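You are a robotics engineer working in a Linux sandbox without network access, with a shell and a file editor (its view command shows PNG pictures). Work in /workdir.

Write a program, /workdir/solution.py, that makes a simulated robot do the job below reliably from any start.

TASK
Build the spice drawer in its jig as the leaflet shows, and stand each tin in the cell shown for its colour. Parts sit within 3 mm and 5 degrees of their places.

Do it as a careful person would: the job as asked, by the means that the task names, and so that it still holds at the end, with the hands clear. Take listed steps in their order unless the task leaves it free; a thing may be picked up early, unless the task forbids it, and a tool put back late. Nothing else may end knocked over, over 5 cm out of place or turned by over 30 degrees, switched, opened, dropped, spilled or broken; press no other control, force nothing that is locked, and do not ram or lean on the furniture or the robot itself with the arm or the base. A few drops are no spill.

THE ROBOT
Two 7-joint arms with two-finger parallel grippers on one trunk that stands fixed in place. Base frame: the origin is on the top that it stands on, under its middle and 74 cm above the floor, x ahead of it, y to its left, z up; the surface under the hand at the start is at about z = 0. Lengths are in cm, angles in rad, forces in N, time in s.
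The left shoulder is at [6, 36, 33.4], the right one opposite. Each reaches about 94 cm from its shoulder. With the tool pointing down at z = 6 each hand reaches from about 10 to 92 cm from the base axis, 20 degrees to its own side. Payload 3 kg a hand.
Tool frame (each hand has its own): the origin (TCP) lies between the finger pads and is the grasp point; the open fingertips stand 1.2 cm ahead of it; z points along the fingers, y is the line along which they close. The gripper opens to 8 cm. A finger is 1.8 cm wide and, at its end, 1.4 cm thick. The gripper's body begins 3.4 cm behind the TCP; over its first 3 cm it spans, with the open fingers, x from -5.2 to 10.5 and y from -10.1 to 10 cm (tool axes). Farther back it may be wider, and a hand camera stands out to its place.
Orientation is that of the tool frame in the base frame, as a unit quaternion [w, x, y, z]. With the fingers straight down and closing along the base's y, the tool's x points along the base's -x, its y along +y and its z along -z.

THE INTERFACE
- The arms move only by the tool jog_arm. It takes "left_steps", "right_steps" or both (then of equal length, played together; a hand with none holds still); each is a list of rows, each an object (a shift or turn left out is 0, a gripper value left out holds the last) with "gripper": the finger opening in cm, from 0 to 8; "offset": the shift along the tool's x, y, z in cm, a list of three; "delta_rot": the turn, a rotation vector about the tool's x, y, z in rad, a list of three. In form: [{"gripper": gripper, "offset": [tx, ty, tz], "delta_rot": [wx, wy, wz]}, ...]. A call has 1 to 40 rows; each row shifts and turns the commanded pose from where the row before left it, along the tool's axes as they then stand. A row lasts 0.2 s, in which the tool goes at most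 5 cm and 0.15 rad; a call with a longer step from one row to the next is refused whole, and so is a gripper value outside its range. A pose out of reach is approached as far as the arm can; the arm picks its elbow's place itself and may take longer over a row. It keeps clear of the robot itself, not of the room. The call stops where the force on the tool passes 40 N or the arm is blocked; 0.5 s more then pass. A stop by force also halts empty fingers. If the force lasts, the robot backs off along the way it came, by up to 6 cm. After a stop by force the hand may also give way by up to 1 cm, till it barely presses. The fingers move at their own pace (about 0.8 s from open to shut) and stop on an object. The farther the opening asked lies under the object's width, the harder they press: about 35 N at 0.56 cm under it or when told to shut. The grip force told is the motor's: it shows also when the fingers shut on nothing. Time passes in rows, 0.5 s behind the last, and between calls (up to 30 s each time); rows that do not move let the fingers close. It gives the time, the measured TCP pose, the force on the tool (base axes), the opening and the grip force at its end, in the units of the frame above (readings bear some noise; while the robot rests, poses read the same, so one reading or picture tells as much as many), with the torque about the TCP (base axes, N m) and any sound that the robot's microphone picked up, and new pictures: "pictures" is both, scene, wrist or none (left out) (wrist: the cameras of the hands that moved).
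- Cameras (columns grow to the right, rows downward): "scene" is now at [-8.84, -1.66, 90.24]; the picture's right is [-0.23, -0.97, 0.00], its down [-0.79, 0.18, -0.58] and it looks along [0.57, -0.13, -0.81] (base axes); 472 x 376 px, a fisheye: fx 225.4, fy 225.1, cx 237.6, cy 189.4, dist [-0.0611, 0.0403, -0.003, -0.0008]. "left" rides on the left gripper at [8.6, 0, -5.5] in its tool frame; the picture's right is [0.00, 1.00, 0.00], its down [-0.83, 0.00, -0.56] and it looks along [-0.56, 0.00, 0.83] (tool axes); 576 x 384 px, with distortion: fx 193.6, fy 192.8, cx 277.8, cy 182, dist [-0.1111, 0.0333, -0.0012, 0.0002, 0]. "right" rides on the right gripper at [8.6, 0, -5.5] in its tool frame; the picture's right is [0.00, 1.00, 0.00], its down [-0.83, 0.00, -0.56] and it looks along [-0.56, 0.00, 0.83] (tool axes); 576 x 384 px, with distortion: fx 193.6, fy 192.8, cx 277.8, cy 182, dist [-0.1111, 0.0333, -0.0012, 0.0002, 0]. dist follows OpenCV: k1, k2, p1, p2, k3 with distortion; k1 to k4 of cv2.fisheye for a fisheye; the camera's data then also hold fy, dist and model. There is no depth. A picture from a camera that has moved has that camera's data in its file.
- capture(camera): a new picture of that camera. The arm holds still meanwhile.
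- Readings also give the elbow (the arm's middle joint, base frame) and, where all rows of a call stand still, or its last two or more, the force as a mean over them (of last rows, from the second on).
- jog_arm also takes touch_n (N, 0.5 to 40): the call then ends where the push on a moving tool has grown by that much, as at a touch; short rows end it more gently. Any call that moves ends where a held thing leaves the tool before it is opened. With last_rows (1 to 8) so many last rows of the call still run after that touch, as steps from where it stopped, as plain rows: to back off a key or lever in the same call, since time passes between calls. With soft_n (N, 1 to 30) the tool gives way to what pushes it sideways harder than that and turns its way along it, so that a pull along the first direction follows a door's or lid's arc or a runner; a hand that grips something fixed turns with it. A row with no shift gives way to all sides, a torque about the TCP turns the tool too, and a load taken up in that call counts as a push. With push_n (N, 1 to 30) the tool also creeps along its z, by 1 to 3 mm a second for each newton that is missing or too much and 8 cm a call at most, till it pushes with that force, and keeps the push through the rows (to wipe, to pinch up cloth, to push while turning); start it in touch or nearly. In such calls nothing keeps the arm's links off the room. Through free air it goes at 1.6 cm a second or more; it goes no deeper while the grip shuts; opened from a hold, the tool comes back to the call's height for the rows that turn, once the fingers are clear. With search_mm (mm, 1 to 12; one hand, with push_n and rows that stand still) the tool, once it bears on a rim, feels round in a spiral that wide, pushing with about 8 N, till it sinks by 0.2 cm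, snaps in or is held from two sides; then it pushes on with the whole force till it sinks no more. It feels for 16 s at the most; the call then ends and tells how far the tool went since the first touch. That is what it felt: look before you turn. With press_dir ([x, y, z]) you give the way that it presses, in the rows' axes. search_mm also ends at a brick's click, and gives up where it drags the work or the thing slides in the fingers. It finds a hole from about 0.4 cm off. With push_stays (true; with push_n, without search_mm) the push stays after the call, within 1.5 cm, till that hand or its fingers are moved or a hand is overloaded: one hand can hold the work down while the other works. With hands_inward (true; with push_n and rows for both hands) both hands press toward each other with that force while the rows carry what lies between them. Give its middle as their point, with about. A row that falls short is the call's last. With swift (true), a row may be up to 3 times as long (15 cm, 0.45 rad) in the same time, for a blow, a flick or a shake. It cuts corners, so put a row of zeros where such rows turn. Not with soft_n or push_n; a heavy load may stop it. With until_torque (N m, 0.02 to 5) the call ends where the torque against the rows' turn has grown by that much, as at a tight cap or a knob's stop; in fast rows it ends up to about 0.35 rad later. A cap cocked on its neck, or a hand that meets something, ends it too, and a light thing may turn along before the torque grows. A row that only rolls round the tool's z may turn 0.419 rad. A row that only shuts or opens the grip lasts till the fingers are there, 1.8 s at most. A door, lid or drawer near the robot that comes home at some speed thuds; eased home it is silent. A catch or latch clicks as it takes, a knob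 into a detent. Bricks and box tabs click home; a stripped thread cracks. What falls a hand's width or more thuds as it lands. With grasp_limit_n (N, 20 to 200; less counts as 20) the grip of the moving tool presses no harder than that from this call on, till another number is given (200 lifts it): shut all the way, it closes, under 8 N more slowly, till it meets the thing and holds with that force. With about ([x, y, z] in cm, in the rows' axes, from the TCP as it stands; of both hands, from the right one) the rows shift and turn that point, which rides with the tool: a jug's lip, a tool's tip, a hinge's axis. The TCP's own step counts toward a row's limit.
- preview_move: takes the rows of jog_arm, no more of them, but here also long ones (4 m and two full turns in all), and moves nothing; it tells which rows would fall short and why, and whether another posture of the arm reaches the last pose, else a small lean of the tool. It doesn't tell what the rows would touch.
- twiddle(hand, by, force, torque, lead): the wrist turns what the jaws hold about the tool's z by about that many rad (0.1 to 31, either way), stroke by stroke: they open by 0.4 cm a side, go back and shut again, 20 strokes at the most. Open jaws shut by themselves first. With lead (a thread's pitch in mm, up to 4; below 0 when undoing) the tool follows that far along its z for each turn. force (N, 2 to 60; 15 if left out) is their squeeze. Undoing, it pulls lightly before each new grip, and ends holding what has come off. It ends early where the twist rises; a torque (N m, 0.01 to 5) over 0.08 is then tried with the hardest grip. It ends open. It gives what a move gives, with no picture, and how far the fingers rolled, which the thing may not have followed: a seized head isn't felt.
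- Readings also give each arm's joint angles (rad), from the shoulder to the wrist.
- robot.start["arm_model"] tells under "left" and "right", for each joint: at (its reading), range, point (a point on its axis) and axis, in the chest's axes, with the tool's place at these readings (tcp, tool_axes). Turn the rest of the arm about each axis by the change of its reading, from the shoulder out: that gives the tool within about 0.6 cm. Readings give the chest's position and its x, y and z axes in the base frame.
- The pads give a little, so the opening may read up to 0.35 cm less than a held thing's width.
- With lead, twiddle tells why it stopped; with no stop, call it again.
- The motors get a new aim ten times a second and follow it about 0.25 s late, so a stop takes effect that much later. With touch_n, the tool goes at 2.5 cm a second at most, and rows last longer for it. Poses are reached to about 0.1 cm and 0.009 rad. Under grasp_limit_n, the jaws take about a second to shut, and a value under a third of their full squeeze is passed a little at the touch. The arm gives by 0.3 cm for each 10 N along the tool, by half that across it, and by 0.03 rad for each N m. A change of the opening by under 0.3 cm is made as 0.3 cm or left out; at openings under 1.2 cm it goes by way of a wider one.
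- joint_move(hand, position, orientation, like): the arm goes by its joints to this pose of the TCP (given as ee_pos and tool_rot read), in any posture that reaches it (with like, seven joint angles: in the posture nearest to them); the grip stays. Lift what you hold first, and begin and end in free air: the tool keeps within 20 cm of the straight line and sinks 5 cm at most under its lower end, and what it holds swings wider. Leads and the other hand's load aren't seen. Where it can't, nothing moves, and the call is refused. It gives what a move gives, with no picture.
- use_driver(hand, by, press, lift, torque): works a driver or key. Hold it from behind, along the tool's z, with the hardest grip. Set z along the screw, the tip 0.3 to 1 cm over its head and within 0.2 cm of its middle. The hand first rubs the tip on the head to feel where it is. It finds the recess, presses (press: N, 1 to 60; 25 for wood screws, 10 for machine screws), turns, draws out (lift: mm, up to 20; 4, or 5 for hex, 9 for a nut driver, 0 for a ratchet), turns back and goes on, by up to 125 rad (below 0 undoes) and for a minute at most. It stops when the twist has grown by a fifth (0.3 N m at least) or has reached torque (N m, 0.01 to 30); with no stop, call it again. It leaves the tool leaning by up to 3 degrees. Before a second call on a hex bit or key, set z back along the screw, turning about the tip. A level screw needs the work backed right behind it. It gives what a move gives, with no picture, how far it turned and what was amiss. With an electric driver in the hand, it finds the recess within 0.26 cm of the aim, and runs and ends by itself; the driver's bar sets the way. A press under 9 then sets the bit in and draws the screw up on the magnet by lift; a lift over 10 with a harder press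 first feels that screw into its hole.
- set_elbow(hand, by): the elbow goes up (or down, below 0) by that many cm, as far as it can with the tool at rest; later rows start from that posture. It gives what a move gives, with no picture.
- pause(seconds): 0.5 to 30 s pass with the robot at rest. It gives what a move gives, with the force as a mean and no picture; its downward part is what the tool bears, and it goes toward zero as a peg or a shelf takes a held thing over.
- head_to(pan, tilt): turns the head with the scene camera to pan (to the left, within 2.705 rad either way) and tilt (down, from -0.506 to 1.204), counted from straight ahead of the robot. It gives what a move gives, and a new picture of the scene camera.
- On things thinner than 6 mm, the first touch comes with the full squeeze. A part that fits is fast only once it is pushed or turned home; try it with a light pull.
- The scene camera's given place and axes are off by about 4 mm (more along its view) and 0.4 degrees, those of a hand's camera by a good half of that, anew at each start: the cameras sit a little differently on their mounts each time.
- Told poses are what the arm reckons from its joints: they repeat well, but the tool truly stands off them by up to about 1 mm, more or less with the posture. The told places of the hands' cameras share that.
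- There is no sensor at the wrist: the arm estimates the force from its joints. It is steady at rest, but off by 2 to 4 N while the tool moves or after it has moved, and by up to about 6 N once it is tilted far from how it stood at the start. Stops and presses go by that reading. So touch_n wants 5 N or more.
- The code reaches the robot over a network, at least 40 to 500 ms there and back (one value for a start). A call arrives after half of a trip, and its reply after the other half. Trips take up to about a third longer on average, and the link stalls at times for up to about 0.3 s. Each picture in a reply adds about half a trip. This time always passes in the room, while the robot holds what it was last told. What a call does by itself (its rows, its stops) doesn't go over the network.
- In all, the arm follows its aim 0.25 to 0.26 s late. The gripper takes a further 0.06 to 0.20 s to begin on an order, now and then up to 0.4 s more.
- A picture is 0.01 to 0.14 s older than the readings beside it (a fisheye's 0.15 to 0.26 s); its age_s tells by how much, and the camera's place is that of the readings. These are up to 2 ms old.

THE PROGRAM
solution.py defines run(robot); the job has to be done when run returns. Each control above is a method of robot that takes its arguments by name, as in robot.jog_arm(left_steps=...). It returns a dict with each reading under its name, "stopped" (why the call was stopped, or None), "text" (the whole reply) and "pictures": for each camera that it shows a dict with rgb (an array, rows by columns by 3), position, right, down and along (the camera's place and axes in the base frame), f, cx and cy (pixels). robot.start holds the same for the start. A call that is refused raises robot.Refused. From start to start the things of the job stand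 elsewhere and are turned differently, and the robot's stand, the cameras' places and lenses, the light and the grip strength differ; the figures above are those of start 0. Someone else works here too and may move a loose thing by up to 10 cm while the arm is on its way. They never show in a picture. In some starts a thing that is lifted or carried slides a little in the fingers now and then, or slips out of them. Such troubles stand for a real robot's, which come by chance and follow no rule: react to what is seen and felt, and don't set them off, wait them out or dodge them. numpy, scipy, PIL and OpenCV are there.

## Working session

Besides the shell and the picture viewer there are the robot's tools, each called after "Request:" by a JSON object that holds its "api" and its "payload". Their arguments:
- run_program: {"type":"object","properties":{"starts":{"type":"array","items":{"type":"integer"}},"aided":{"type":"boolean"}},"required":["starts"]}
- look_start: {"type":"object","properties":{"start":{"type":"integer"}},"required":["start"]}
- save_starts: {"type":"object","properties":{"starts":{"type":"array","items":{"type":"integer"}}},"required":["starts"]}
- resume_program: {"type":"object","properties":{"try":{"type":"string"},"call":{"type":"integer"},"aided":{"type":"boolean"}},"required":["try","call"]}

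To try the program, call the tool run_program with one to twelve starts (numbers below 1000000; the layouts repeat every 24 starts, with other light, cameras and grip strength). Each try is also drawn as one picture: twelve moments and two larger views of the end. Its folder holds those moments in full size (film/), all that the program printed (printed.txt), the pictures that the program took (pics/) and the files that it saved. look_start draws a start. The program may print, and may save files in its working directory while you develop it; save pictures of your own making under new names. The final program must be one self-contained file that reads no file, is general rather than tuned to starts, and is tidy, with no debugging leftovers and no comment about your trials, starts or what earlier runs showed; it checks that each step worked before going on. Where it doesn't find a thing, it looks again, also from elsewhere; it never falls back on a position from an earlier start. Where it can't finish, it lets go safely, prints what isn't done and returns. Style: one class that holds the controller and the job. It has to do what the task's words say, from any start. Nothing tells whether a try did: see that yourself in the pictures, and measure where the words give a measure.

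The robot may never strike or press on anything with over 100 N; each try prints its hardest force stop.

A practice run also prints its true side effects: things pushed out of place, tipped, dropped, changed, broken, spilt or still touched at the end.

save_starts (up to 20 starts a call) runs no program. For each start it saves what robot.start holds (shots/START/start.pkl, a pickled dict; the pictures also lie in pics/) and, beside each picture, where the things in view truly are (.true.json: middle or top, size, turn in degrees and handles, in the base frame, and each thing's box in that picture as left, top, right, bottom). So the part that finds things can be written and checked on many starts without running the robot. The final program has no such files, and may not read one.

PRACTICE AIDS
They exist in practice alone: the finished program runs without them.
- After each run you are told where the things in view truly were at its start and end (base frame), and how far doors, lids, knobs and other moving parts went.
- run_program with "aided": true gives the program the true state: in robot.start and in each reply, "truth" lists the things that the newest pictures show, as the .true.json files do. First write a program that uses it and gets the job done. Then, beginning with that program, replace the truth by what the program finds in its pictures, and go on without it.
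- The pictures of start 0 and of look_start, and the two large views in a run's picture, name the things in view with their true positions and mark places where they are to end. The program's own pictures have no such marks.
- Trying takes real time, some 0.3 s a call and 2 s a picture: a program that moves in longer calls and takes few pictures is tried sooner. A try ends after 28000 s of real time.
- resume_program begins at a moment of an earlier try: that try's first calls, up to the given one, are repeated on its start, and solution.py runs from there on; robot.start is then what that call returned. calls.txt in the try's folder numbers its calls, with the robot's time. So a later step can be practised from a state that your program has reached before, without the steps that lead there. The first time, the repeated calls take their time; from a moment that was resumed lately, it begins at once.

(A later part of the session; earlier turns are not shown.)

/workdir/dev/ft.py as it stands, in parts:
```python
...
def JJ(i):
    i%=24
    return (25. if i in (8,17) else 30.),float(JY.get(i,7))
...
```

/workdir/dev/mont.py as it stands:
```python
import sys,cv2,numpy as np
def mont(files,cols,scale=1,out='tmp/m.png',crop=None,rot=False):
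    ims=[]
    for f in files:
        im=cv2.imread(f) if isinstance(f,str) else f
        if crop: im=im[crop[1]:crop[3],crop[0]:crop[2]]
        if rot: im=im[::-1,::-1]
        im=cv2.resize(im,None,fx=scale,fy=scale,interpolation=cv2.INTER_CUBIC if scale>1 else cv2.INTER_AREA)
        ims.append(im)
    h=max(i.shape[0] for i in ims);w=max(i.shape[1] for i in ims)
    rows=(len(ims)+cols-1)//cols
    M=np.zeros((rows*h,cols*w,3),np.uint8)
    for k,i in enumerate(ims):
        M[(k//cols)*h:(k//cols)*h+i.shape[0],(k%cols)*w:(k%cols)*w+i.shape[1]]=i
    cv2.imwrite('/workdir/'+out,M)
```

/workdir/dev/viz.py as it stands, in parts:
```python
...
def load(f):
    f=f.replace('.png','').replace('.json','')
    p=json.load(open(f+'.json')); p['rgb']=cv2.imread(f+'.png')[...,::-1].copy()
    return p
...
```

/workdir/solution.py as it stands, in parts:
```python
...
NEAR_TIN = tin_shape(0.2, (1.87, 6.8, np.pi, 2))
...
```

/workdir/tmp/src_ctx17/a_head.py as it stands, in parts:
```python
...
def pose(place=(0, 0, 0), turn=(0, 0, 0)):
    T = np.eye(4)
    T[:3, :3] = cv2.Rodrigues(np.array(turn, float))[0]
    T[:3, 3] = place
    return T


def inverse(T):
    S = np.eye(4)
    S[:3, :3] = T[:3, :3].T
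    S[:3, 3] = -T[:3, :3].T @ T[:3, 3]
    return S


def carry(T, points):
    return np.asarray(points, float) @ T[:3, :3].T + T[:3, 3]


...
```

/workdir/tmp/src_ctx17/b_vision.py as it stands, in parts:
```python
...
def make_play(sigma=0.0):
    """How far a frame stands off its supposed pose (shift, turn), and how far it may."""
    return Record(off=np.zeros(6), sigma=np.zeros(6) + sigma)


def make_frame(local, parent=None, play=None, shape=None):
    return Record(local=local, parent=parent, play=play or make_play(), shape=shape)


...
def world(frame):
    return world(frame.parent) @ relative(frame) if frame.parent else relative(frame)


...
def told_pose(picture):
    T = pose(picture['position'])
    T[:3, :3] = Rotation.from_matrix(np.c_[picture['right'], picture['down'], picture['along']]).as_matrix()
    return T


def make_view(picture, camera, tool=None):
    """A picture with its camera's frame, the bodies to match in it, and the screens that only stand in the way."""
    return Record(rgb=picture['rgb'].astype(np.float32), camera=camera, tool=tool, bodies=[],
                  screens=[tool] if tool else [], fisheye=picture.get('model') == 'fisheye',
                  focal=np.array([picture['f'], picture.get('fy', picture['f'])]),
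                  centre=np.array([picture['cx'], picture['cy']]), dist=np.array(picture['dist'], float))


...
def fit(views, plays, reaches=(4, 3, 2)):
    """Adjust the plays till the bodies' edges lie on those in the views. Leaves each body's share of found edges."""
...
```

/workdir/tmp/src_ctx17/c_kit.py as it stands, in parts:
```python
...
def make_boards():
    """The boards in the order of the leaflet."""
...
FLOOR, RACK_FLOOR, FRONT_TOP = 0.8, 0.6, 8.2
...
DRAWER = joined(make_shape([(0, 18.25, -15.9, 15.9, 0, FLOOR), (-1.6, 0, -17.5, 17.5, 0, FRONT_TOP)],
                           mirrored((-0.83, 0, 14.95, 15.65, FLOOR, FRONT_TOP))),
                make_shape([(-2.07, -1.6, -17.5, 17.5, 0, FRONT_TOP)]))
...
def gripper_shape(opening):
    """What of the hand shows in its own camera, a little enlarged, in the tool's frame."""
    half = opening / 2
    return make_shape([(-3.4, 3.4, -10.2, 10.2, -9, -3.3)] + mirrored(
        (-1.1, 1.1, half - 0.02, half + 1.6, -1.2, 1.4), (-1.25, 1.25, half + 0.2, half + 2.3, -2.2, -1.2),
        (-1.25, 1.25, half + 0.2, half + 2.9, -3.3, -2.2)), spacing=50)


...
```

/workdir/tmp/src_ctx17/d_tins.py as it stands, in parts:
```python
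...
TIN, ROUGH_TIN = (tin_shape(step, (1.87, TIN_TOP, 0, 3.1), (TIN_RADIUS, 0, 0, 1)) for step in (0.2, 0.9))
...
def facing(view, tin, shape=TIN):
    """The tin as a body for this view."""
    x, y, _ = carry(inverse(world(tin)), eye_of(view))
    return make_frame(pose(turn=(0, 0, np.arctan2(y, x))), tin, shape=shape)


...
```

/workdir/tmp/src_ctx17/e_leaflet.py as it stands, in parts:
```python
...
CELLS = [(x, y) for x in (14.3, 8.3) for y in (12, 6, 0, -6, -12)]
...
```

```bash
cd /workdir && cat src/i_tins.py
```

```text
    # ------------------------------------------------------------ tins

    def cell_of(self, tin):
        return carry(world(self.jig), (*tin.cell, FLOOR))

    def rests(self, hand, hold, spot, cloud, most):
        """The poses in which the hand has room to set a tin down on that spot."""
        room = TIGHT if spot[2] > FLOOR / 2 else ROOMY
        return grips_about(hand, pose(spot), hold.rest, cloud, hold.width + room.slack, room.gap, most)

    def tin_grips(self, tin, T, *spared):
        """The hands, holds, grips and openings that have room at a tin as T; first those that do in its cell too."""
        cloud = self.obstacles(tin, *spared, spacing=0.7)
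        first = TIGHT if T[2, 3] > FLOOR / 2 else ROOMY
        plans = [(most, first, CAP_HOLDS, True) for most in (0.35, 0.6) if stands(T)]
        for most, kinds in product((0.6, 1.15), ((PASS_HOLDS, CAP_HOLDS), (LAY_HOLDS,))):
            plans += [(most, room, holds, False) for room, holds in product((ROOMY, TIGHT), kinds)]
        for most, room, holds, direct in plans:
            for hold, hand in product(holds, sorted(self.hands[::-1], key=lambda hand: hand.parked)):
                if not direct or next(self.rests(hand, hold, self.cell_of(tin), cloud, most), None) is not None:
                    opening = min(hold.width + room.slack, 8)
                    for grip in islice(grips_about(hand, T, hold.local, cloud, opening, room.gap, most), 6):
                        yield hand, hold, grip, opening

    def go_to_tin(self, tin):
        """Bring a hand over the tin. Gives hand and grip, or None."""
        for hand, tin.hold, grip, opening in self.tin_grips(tin, world(tin.frame)):
            if self.approach(hand, tin, grip, opening):
                return hand, grip
        return tin.tried.clear()

    def drag_tin(self, tin):
        """Draw a lying tin to where a hand can take it, or at least into the open, if that can be."""
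        cloud = self.obstacles(tin, spacing=0.7)
        strokes = tin_strokes(world(tin.frame), cloud)
        for stroke in sorted(strokes, key=lambda stroke: not any(self.tin_grips(tin, stroke.result))):
            self.shove(tin, self.hands[::-1], stroke, cloud)

    def free_tin(self, tin):
        """Make room at a tin that no hand can take: move the loose tin that is most in the way, or draw it aside."""
        def grips_without(*others):
            return len(list(islice(self.tin_grips(tin, T, *others), 8)))

        def gap(other):
            return apart(world(other.frame), T)[0]

        T = world(tin.frame)
        near = [other for other in self.loose_tins() if other.name not in (tin.name, *tin.ousted) and gap(other) < 16]
        blocker = max(sorted(near, key=gap), key=grips_without, default=None)
        if abs(T[2, 2]) < 0.3 and not (blocker and grips_without(blocker)):
            self.drag_tin(tin)
        if not (blocker and grips_without(*near)):
            self.lose(tin, 'is where no hand can take it')
        self.move_tin(blocker, aside=True)
        tin.ousted.append(blocker.name)

    def free_spots(self, tin):
        """Places on the table beside the jig from which an upright hand can take the tin on to its cell with ease."""
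        def effort(hand, spot):
            return strain(hand, from_polar(hand, *polar(hand, pose(spot))[:2], 7))

        spots = carry(world(self.jig), grid(np.arange(-6, 30, 2), np.arange(-46, -23, 2), [0]))
        gaps = cKDTree(self.obstacles()[:, :2]).query(spots[:, :2])[0]
        hands = [hand for hand in self.hands if effort(hand, self.cell_of(tin)) < 0.7]
        efforts = np.array([min([1] + [effort(hand, spot) for hand in hands]) for spot in spots])
        return [spots[k] for k in np.argsort(20 * efforts - gaps.clip(0, 12)) if gaps[k] > 4.5 and efforts[k] < 0.4]

    def lies_handy(self, T, cloud):
        """Whether a tin that lies as T can be taken with ease in a hold by which it gets upright."""
        return any(True for hand, hold in product(self.hands, PASS_HOLDS + CAP_HOLDS)
                   for _ in grips_about(hand, T, hold.local, cloud, hold.width + ROOMY.slack, 0.7, 0.3))

    def sight_tin(self, hand, tin, reach, built=()):
        """See exactly where a tin is that is thought to be under the hand. Gives how far off that was."""
        view, T = self.look(hand), world(tin.frame)
        place = make_frame(pose(T[:3, 3]), play=make_play((0.3, 0.3, 0.05, 0, 0, 0)))
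        tin.frame, outline = make_frame(shifted(T, -T[:3, 3]), place, shape=TIN), NEAR_TIN if stands(T) else FALLEN_TIN
        self.stage([view], [tin.frame], outline)
        search([view], view.bodies[0], offsets_of(span(reach, 0.1), span(reach, 0.1)), 1.0, place)
        self.stage([view], [tin.frame, *built], outline)
        fit([view], [frame.play for frame in (place, *built)], (3, 2))
        self.stage([view], [tin.frame], outline)
        if edge_merit([view]) < (0.15 if built else 0.3):
            tin.frame = make_frame(T, shape=TIN)
            self.lose(tin, 'is not where it was')
        if stands(T):
            note_colours(view, tin)
        return (world(tin.frame) - T)[:3, 3] * (1, 1, 0)

    def aim(self, hand, tin, grip):
        """Correct a grip by how the tin shows under the hand. One that lies on the table is followed as it rolls."""
        T = world(tin.frame)
        if stands(T):
            return shifted(grip, self.sight_tin(hand, tin, 1.6))
        if (T @ middle_of(tin))[2, 3] > TIN_RADIUS + 0.4:
            return grip
        for _ in range(6):
            rolled = self.sight_tin(hand, tin, 2.2)
            grip = shifted(grip, rolled)
            if np.linalg.norm(rolled) < 0.2:
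                return grip
            self.move(hand, raised(grip, 5), step=0.3, touch_n=10)
        return self.lose(tin, 'keeps rolling')

    def pass_tin(self, giver, tin):
        """Turn up the cap of a tin that is held by its body, and take it over by that with the other hand."""
        taker, hold, side = self.other(giver), CAP_HOLDS[0], giver.side
        upright, tipped = downward((42, 19 * side, 22), -1.7 * side), downward((38, -2 * side, 21), -1.7 * side, 1.05)
        self.travel(giver, upright)
        self.follow(giver, [tipped])
        grip = self.pose_of(tin) @ pose(turn=(0, 0, np.pi)) @ hold.local
        self.grip(taker, hold.width + 2.5)
        self.travel(taker, grip @ pose((0, 0, -5)), 30)
        self.take(taker, tin, grip, hold.width, inverse(hold.local), grip @ pose((0, 0, -2.3)))
        tin.hold = hold
        self.grip(giver, 8)
        self.move(giver, tipped @ pose((0, 0, -9)), upright, step=3)
        return taker

    def carry_tin(self, hand, tin, spots):
        """Carry the held tin over the first of these spots at which its hold will do. Gives that spot."""
        def rests(spot, choosy):
            poses = self.rests(hand, tin.hold, spot, cloud, 0.4 if choosy and spot[2] < FLOOR / 2 else 0.9)
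            if choosy and not tin.hold.stands:
                poses = (T for T in poses if self.lies_handy(T @ tin.frame.local, cloud))
            return islice(poses, 3)

        self.make_room_for(hand)
        cloud = self.obstacles(spacing=0.7)
        for spot, rest in islice(((s, T) for choosy in (True, False) for s in spots for T in rests(s, choosy)), 24):
            if way := self.way_to(hand, shifted(rest, (0, 0, 6.5)), 16.5, 6, [rest]):
                self.follow(hand, way)
                return spot
        raise RuntimeError(f'the {tin.name} cannot be carried anywhere')

    def set_tin(self, hand, tin, spot):
        """Set the held tin down on the spot beneath it: its cell, or one on the table."""
        level, in_cell = self.tool(hand), spot[2] > FLOOR / 2
        if in_cell:
            view = self.look(hand)
            self.stage([view], self.built())
            view.screens.append(make_frame(tin.frame.local, view.tool, shape=TIN))
            fit([view], [frame.play for frame in self.built()])
            spot = self.cell_of(tin)
        goal = shifted(level, spot - (level @ tin.frame.local @ tin.hold.local @ inverse(tin.hold.rest))[:3, 3])
        self.move(hand, shifted(goal, (0, 0, 6)), step=0.25)
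        if self.move(hand, shifted(goal, (0, 0, 1.2)), step=0.5, touch_n=10):
            self.move(hand, shifted(goal, (0, 0, -0.9)), step=0.2, touch_n=7)
        if self.tool(hand)[2, 3] > goal[2, 3] + 1.5:
            self.move(hand, level, step=1)
            raise RuntimeError(f'the {tin.name} does not come down on its place')
        self.put(tin, make_frame(pose(spot) if tin.hold.stands else self.pose_of(tin), shape=TIN))
        tin.tried.clear()
        self.release(hand, tin.hold.width + (TIGHT if in_cell else ROOMY).slack)
        if not tin.hold.stands:
            self.lose(tin, 'lies on the table and may have rolled')

    def centre_tin(self, hand, tin):
        """See that the tin under the hand stands in the middle of its cell, and shift it there if not. What the
        inspection saw of it counts as much as the view from here."""
        inspected, tin.miss, bias = tin.miss, None, 0
        for limit in (0.14, 0.16, 0.19, 0.22, 0.25):
            self.sight_tin(hand, tin, 0.5, self.built())
            foot = world(tin.frame)[:3, 3]
            miss = (self.cell_of(tin) - foot) * (1, 1, 0)
            if inspected is not None:
                inspected, bias = None, (inspected - miss) / 2
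            miss += bias
            tin.done = np.linalg.norm(miss) < limit
            if tin.done:
                return tin.tried.clear()
            grip = pose(foot, (0, 0, yaw_of(self.tool(hand)))) @ tin.hold.local
            self.take(hand, tin, grip, tin.hold.width, inverse(tin.hold.local))
            self.move(hand, *[shifted(self.tool(hand), miss * part + (0, 0, up)) for part, up in
                              ((0, 0.4), (1, 0.6), (1, -0.2))], step=0.15, touch_n=10)
            self.put(tin, make_frame(pose(self.cell_of(tin)), shape=TIN))
            self.release(hand, tin.hold.width + TIGHT.slack)
        raise RuntimeError(f'the {tin.name} does not stay in the middle of its cell')

    def move_tin(self, tin, aside=False):
        """Bring a tin one step on: into its cell or, if that can't be or isn't wanted yet, to a free spot."""
        hand, spots = self.holder(tin), self.free_spots(tin)
        if hand:
            spots = spots[tin.steps % 3 * 5:] or spots
        else:
            found, T = self.go_to_tin(tin), world(tin.frame)
            if not found:
                return self.lose(tin, 'is where no hand can take it') if aside else self.free_tin(tin)
            hand, grip = found
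            if stands(T) and np.linalg.norm(T[:3, 3] - self.cell_of(tin)) < 0.8:
                return self.centre_tin(hand, tin)
            self.take(hand, tin, self.aim(hand, tin, grip), tin.hold.width, inverse(tin.hold.local))
            if not stands(T):
                self.move(hand, raised(self.tool(hand), 5), step=0.6)
            if stands(T) or tin.hold.passes:
                spots = [self.cell_of(tin)][aside:] + spots
            if tin.hold.passes:
                hand = self.pass_tin(hand, tin)
        spot = self.carry_tin(hand, tin, spots)
        self.set_tin(hand, tin, spot)
        if spot[2] > FLOOR / 2:
            self.centre_tin(hand, tin)

    def inspect(self):
        """Look over the filled drawer. A tin that doesn't show in the middle of its cell isn't done."""
        views = self.look_around(carry(world(self.jig), (11, 0, 0)))
        for tin in self.tins:
            self.put(tin, make_frame(pose(self.cell_of(tin)), play=make_play((0.3, 0.3, 0, 0, 0, 0)), shape=TIN))
        frames = [tin.frame for tin in self.tins]
        self.stage(views, frames + self.built())
        fit(views, [frame.play for frame in frames + self.built() + [view.tool for view in views]], (5, 4, 3, 2))
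        for k, tin in enumerate(self.tins):
            tin.miss = (self.cell_of(tin) - world(tin.frame)[:3, 3]) * (1, 1, 0)
            tin.done = np.linalg.norm(tin.miss) < 0.19 and found_share(*[view.bodies[k] for view in views]) > 0.3

    # ------------------------------------------------------------ the whole

    def attempt(self, step, *arguments):
        """Take a step. Tells whether it went well, and prints why not."""
        try:
            step(*arguments)
        except (RuntimeError, self.robot.Refused) as trouble:
            print(f'Trouble: {trouble}.')
            return False
        return True

    def loosen_up(self):
        """Give a fresh start to a hand that was left turned, or that found no way from its posture."""
        self.unroll(self.right)
        for hand in self.hands:
            if hand.stuck:
                self.park(hand)

    def next_thing(self):
        """What is in hand or lost, else the first thing that isn't done, else None."""
        things = self.boards + self.tins
        urgent = [thing for thing in things if self.holder(thing) or not thing.frame]
        return next(iter(urgent + [thing for thing in things if not thing.done]), None)

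    def work(self):
        """Bring one thing after the other to its place, step by step. Tells whether all get there."""
        while thing := self.next_thing():
            thing.steps += 1
            if thing.steps > MOST_STEPS:
                return False
            self.attempt(self.loosen_up)
            if not thing.frame:
                self.attempt(self.locate, thing)
            else:
                self.attempt(self.move_tin if thing.shape is TIN else self.mount_board, thing)
        return True

    def clear_away(self, hand):
        if hand.load:
            self.let_go(hand)
        self.park(hand)

    def run(self):
        if any(self.attempt(self.survey, aside) for aside in (0, 5, -4)) and self.work():
            self.attempt(self.inspect)
            self.work()
        for hand in sorted(self.hands, key=lambda hand: hand.parked):
            self.attempt(self.clear_away, hand)
        missing = [thing.name for thing in self.boards + self.tins if not thing.done]
        print('Not done: ' + ', '.join(missing) + '.' if missing else 'The drawer is built and filled.')


def run(robot):
    Job(robot).run()
```

```bash
cd /workdir && grep -n "def look_around" -A28 solution.py; grep -n "def stage" -A14 solution.py; grep -n "def built" -A6 solution.py; python - <<'E'
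import glob,json,os
for s in (165,167,171,174,176):
    fs=sorted((f for f in glob.glob(f'/workdir/runs/075_start{s}/pics/*.json')),key=lambda f:int(os.path.basename(f).split('_')[0]))
    print(s,[(os.path.basename(f)[:-5],[round(x) for x in json.load(open(f))['position']]) for f in fs[-9:]])
E
```

```text
1469:    def look_around(self, point):
1470-        """Views down on a place from four sides, by the hand that gets there more easily."""
1471-        def effort(hand):
1472-            costs = [next(viewpoints(hand, point, side, cloud), [9])[0] for side in SIDES]
1473-            return sum(costs) + 0.3 * hand.parked + abs(polar(hand, pose(point))[0] - 45) / 20
1474-
1475-        cloud, views = self.obstacles(), []
1476-        hand = min(self.hands, key=effort)
1477-        self.make_room_for(hand)
1478-        self.grip(hand, 0)
1479-        for side in SIDES:
1480-            goals = islice(viewpoints(hand, point, side, cloud), 0, 30, 5)
1481-            if way := next(filter(None, (self.way_to(hand, goal, 21, 2) for _, goal in goals)), None):
1482-                self.follow(hand, way)
1483-                views.append(self.look(hand, ARM_ERROR))
1484-        return views
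1485-
1486-    def stage(self, views, bodies, tin_shape=TIN):
1487-        """Have the views match these bodies; the rest of the scenery only hides them."""
1488-        screens = [frame for frame in self.scenery() if not any(frame is body for body in bodies)]
1489-        for view in views:
1490-            view.bodies = [facing(view, body, tin_shape) if body.shape is TIN else body for body in bodies]
1491-            view.screens = screens + ([view.tool] if view.tool else [])
1492-
1493-    def at_jig(self, x, y, z, yaw=0.0, pitch=0.0):
1494-        return downward((*carry(world(self.jig), (x, y, 0))[:2], z), yaw_of(world(self.jig)) + yaw, pitch)
1495-
1496-    def miss_tins(self, views, point):
1497-        """Note as lost the loose tins around a point that no longer show where they were."""
1486:    def stage(self, views, bodies, tin_shape=TIN):
1487-        """Have the views match these bodies; the rest of the scenery only hides them."""
1488-        screens = [frame for frame in self.scenery() if not any(frame is body for body in bodies)]
1489-        for view in views:
1490-            view.bodies = [facing(view, body, tin_shape) if body.shape is TIN else body for body in bodies]
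1491-            view.screens = screens + ([view.tool] if view.tool else [])
1492-
1493-    def at_jig(self, x, y, z, yaw=0.0, pitch=0.0):
1494-        return downward((*carry(world(self.jig), (x, y, 0))[:2], z), yaw_of(world(self.jig)) + yaw, pitch)
1495-
1496-    def miss_tins(self, views, point):
1497-        """Note as lost the loose tins around a point that no longer show where they were."""
1498-        for tin in self.loose_tins():
1499-            if np.linalg.norm(world(tin.frame)[:2, 3] - point) < 16:
1500-                self.stage(views, [tin.frame])
1239:    def built(self):
1240-        return [self.jig] + [board.frame for board in self.boards if board.done]
1241-
1242-    def loose_tins(self):
1243-        return [tin for tin in self.tins if tin.frame and not (tin.done or self.holder(tin))]
1244-
1245-    def obstacles(self, *spared, spacing=1.5):
165 [('573_right', [37, -8, 19]), ('579_right', [37, -8, 18]), ('584_right', [16, -18, 20]), ('590_right', [36, -11, 22]), ('596_right', [36, -11, 20]), ('602_left', [28, 3, 27]), ('605_left', [39, 14, 27]), ('608_left', [51, 8, 37]), ('611_left', [43, -1, 30])]
167 [('731_right', [36, -39, 17]), ('737_right', [35, -13, 19]), ('744_right', [35, -13, 18]), ('750_left', [28, 3, 27]), ('753_left', [39, 14, 27]), ('756_left', [50, 16, 30]), ('759_left', [43, -1, 30]), ('763_left', [42, 9, 18]), ('771_left', [42, 9, 18])]
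171 [('646_left', [28, 11, 27]), ('649_left', [37, 24, 27]), ('652_left', [48, 28, 37]), ('655_left', [44, 9, 30]), ('659_left', [40, 18, 18]), ('666_left', [40, 18, 18]), ('670_left', [35, 13, 18]), ('677_left', [35, 13, 17]), ('685_left', [35, 13, 18])]
174 [('681_right', [40, -46, 17]), ('687_right', [34, -23, 19]), ('693_right', [34, -22, 18]), ('698_right', [44, -17, 27]), ('701_right', [34, -4, 27]), ('704_right', [36, 11, 30]), ('707_right', [49, -2, 30]), ('711_right', [40, -17, 18]), ('718_right', [40, -16, 18])]
176 [('663_left', [41, -12, 13]), ('670_left', [41, -12, 13]), ('677_left', [41, -12, 13]), ('681_left', [22, 4, 27]), ('684_left', [34, 14, 27]), ('687_left', [42, 9, 30]), ('690_left', [37, -2, 30]), ('694_left', [33, 3, 18]), ('702_left', [33, 3, 18])]
```

```bash
cd /workdir && cat > dev/gauge.py <<'E'
"""gauge.py RUNPREFIX TRUTHFILE: tins' offsets from the inspection pictures, cameras anchored on the true boards"""
import sys,re; A=sys.argv; sys.argv=['x']
exec(open('/workdir/dev/ft.py').read())
TRUE={}
for line in open(A[2]):
    s,rest=line.split(':',1); TRUE[int(s)]=np.array(rest.split(),float).reshape(-1,2)
NAMES='paprika sage turmeric pepper mace juniper salt cloves basil sumac'.split()
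errs=[]
for s,t in TRUE.items():
    d=glob.glob(f'/workdir/runs/{A[1]}_start{s}')[0]; jx,jy=JJ(s)
    B=make_boards(); nominal=np.array([b.seated[:2,3] for b in B]); order=[0,1,2,3,4,7,8,5,6]
    bt=np.zeros((9,2)); bt[order]=t[:9]
    o=np.array([(bt[:5,0]-nominal[:5,0]).mean(),(bt[:,1]-nominal[:,1]).mean()])
    yaw=-np.polyfit(nominal[[0,1,5,6,7,8],1],(bt[:,0]-nominal[:,0])[[0,1,5,6,7,8]],1)[0]*0.5
    jig=make_frame(pose((*o,0))@pose((10,0,0),(0,0,yaw))@pose((-10,0,0)),shape=DRAWER)
    frames=[jig]+[make_frame(b.seated,jig,play=make_play((.04,.04,.02,0.002,0.002,0.002)),shape=b.shape) for b in B]
    cells=[carry(world(jig),(*c,FLOOR)) for c in CELLS]
    fs=sorted((f for f in glob.glob(d+'/pics/*.png') if 'scene' not in f),key=lambda f:int(os.path.basename(f).split('_')[0]))[-14:]
    P=[load(f) for f in fs]; high=[k for k,p in enumerate(P) if p['position'][2]>25][-4:]
    def gauge(ps,which,shape=TIN):
        hand=make_play((.17,.17,.17,.003,.003,.003)); M=pose((8.6,0,-5.5)); M[:3,:3]=Rotation.from_matrix(np.c_[[0,1,0],[-.83,0,-.56],[-.56,0,.83]]).as_matrix()
        tins=[make_frame(pose(c),play=make_play((.3,.3,0,0,0,0)),shape=TIN) for c in cells]; V=[]
        for p in ps:
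            tool=make_frame(told_pose(p)@inverse(M),play=make_play((.07,.07,.07,.002,.002,.002)),shape=gripper_shape(0.1 if p['position'][2]>25 else 4.8))
            V.append(make_view(p,make_frame(M,tool,hand),tool))
        for reaches in ((6,5,4),(4,3,2)):
            for v in V: v.bodies=[facing(v,x,shape if k in which else TIN) for k,x in enumerate(tins)]+frames
            fit(V,[hand]+[v.tool.play for v in V]+[x.play for x in tins+frames],reaches)
        return np.array([world(x)[:2,3] for x in tins]),V
    got,V=gauge([P[k] for k in high],[])
    redone=set()
    for p in P[high[-1]+1:]:
        M=pose((8.6,0,-5.5)); M[:3,:3]=Rotation.from_matrix(np.c_[[0,1,0],[-.83,0,-.56],[-.56,0,.83]]).as_matrix()
        T=told_pose(p)@inverse(M); foot=T[:3,3]+T[:3,2]*(7-T[2,3])/T[2,2]
        redone.add(int(np.argmin([np.linalg.norm(c[:2]-foot[:2]) for c in cells])))
    C=np.array(cells)[:,:2]
    e=[np.linalg.norm(got[k]-t[9+k]) for k in range(7) if k not in redone]; errs+=e
    print(s,'drawer off',np.round(o-(jx,jy),2),'true worst of 7: %.2f'%np.linalg.norm(t[9:]-C[:7],axis=1).max(),'| gauge err max %.2f'%max(e),
          '| last three',np.round(np.linalg.norm(got-C,axis=1)[7:],2),'revisited',[NAMES[k] for k in sorted(redone)])
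print('gauge rms %.3f'%np.sqrt(np.mean(np.square(errs))))
E
cat > tmp/true075.txt <<'E'
165: 39.6 22.3 39.6 -8.3 47.6 7.0 41.3 7.0 35.3 7.1 40.7 10.0 40.7 16.1 40.7 -1.9 40.7 4.1 44.4 19.0 44.3 13.1 44.3 7.1 44.3 1.1 44.3 -5.0 38.3 19.1 38.2 13.0
166: 39.7 22.3 39.6 -8.3 47.6 6.9 41.3 6.9 35.3 6.9 40.7 9.9 40.8 15.9 40.7 -2.1 40.7 3.9 44.2 19.0 44.2 12.9 44.3 6.9 44.2 0.9 44.2 -5.0 38.3 19.1 38.3 13.0
167: 39.7 22.3 39.7 -8.3 47.7 6.9 41.4 7.0 35.4 7.0 40.8 10.0 40.8 16.0 40.8 -2.0 40.8 4.0 44.2 19.0 44.4 12.9 44.5 6.9 44.4 1.1 44.3 -5.0 38.2 19.0 38.3 13.1
168: 39.5 32.3 39.5 1.7 47.5 16.9 41.2 17.0 35.2 17.1 40.6 20.0 40.5 26.0 40.6 8.0 40.6 14.0 44.2 29.1 44.2 23.0 44.3 17.0 44.2 10.9 44.3 5.0 38.1 29.0 38.1 23.0
169: 39.6 22.3 39.5 -8.3 47.6 7.0 41.2 7.0 35.2 7.0 40.6 10.0 40.6 16.0 40.6 -2.0 40.6 4.0 44.4 19.0 44.3 13.0 44.2 7.0 44.2 1.0 44.2 -4.9 38.2 19.1 38.2 13.0
170: 39.5 22.3 39.7 -8.3 47.6 7.0 41.2 7.0 35.2 7.0 40.7 10.0 40.6 16.0 40.7 -2.0 40.7 4.0 44.3 18.9 44.2 13.0 44.1 7.1 44.2 1.1 44.2 -5.0 38.1 19.0 38.2 12.9
171: 39.5 32.4 39.5 1.7 47.5 17.0 41.1 17.1 35.1 17.1 40.6 20.1 40.6 26.1 40.6 8.1 40.6 14.1 44.2 28.9 44.2 22.9 44.2 17.0 44.0 11.1 44.1 5.2 38.0 29.0 38.1 23.1
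172: 39.7 22.3 39.7 -8.3 47.7 7.0 41.4 6.9 35.4 7.0 40.8 10.0 40.8 16.0 40.8 -2.0 40.8 4.0 44.2 19.0 44.3 13.0 44.3 7.0 44.3 0.9 44.4 -4.9 38.3 18.9 38.3 13.1
174: 39.6 12.3 39.6 -18.4 47.6 -3.1 41.3 -3.0 35.2 -3.0 40.7 0.0 40.7 6.0 40.7 -12.0 40.7 -6.0 44.4 8.9 44.3 2.8 44.2 -2.9 44.4 -9.1 44.3 -15.0 38.3 9.0 38.3 3.0
175: 39.5 42.4 39.5 11.7 47.5 27.0 41.2 27.1 35.2 27.1 40.6 30.0 40.6 36.1 40.6 18.1 40.6 24.1 44.2 39.1 44.2 33.1 44.3 27.1 44.3 21.1 44.2 15.1 38.3 39.2 38.2 33.0
176: 34.5 22.4 34.5 -8.3 42.5 7.0 36.2 7.0 30.2 7.0 35.6 10.0 35.6 16.0 35.6 -2.0 35.6 4.0 39.3 19.1 39.1 13.0 39.2 7.0 39.1 1.0 39.2 -5.0 33.2 19.2 33.1 13.0
177: 39.5 17.3 39.5 -13.4 47.5 1.9 41.1 1.9 35.1 2.0 40.6 5.0 40.6 10.9 40.6 -7.0 40.6 -1.0 44.2 14.0 44.1 8.0 44.2 1.9 44.1 -4.1 44.1 -9.9 38.1 14.1 38.2 8.0
E
export OMP_NUM_THREADS=1 OPENBLAS_NUM_THREADS=1; time python dev/gauge.py 075 tmp/true075.txt
```

```text
165 drawer off [0.   0.04] true worst of 7: 0.11 | gauge err max 0.08 | last three [0.05 0.04 0.08] revisited []
166 drawer off [ 0.02 -0.08] true worst of 7: 0.18 | gauge err max 0.12 | last three [0.12 0.16 0.07] revisited []
167 drawer off [ 0.1  -0.01] true worst of 7: 0.20 | gauge err max 0.18 | last three [0.09 0.07 0.12] revisited ['pepper']
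168 drawer off [-0.1  0. ] true worst of 7: 0.10 | gauge err max 0.08 | last three [0.1  0.09 0.16] revisited []
169 drawer off [-0.06  0.  ] true worst of 7: 0.15 | gauge err max 0.06 | last three [0.03 0.06 0.16] revisited []
170 drawer off [-0.04  0.  ] true worst of 7: 0.18 | gauge err max 0.10 | last three [0.04 0.09 0.05] revisited []
171 drawer off [-0.14  0.08] true worst of 7: 0.18 | gauge err max 0.10 | last three [0.1  0.05 0.21] revisited ['pepper', 'sumac']
172 drawer off [ 0.1  -0.01] true worst of 7: 0.20 | gauge err max 0.19 | last three [0.12 0.17 0.13] revisited []
174 drawer off [-0.02 -0.02] true worst of 7: 0.18 | gauge err max 0.12 | last three [0.13 0.16 0.09] revisited ['pepper']
175 drawer off [-0.1   0.07] true worst of 7: 0.17 | gauge err max 0.07 | last three [0.09 0.1  0.06] revisited []
176 drawer off [-0.1   0.01] true worst of 7: 0.19 | gauge err max 0.08 | last three [0.05 0.08 0.27] revisited ['sumac']
177 drawer off [-0.14 -0.04] true worst of 7: 0.16 | gauge err max 0.18 | last three [0.1  0.11 0.06] revisited []
gauge rms 0.084
real	0m35.818s
user	0m34.717s
sys	0m0.219s
```

```bash
cd /workdir && cat >> dev/gauge.py <<'E'
E
python - <<'E'
s=open('/workdir/dev/gauge.py').read()
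s=s.replace("    redone=set()\n","    redone={}\n").replace("redone.add(int(np.argmin([np.linalg.norm(c[:2]-foot[:2]) for c in cells])))","redone[int(np.argmin([np.linalg.norm(c[:2]-foot[:2]) for c in cells]))]=p")
s=s.replace("print('gauge rms","""    for k,p in redone.items():
        g,_=gauge([P[j] for j in high]+[p],[k],NEAR_TIN,k)
        print('    after the revisit:',NAMES[k],np.round(g[k]-C[k],2),'true',np.round(t[9+k]-C[k],2) if k<7 else None)
print('gauge rms""")
s=s.replace("def gauge(ps,which,shape=TIN):","def gauge(ps,which,shape=TIN,moved=None):")
s=s.replace("            for v in V: v.bodies=[facing(v,x,shape if k in which else TIN) for k,x in enumerate(tins)]+frames\n",
"""            for v in V:
                near=v is V[-1] and moved is not None
                v.bodies=[facing(v,x,shape if k in which and near else TIN) for k,x in enumerate(tins) if k!=moved or near]+frames
                if moved is not None and not near: v.screens=[v.tool,tins[moved]]
""")
open('/workdir/dev/gauge.py','w').write(s)
E
export OMP_NUM_THREADS=1 OPENBLAS_NUM_THREADS=1; grep -E "^(167|171|174|176)" tmp/true075.txt > tmp/t.txt; python dev/gauge.py 075 tmp/t.txt; cmp solution.py tmp/final_075.py && echo same
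```

```text
167 drawer off [ 0.1  -0.01] true worst of 7: 0.20 | gauge err max 0.18 | last three [0.09 0.07 0.12] revisited ['pepper']
    after the revisit: pepper [0.12 0.05] true [-0.    0.11]
171 drawer off [-0.14  0.08] true worst of 7: 0.18 | gauge err max 0.10 | last three [0.1  0.05 0.21] revisited ['pepper', 'sumac']
    after the revisit: pepper [-0.09 -0.02] true [-0.16  0.02]
    after the revisit: sumac [-0.04 -0.21] true None
174 drawer off [-0.02 -0.02] true worst of 7: 0.18 | gauge err max 0.12 | last three [0.13 0.16 0.09] revisited ['pepper']
    after the revisit: pepper [ 0.01 -0.04] true [ 0.12 -0.08]
176 drawer off [-0.1   0.01] true worst of 7: 0.19 | gauge err max 0.08 | last three [0.05 0.08 0.27] revisited ['sumac']
    after the revisit: sumac [ 0.07 -0.06] true None
gauge rms 0.085
same
```

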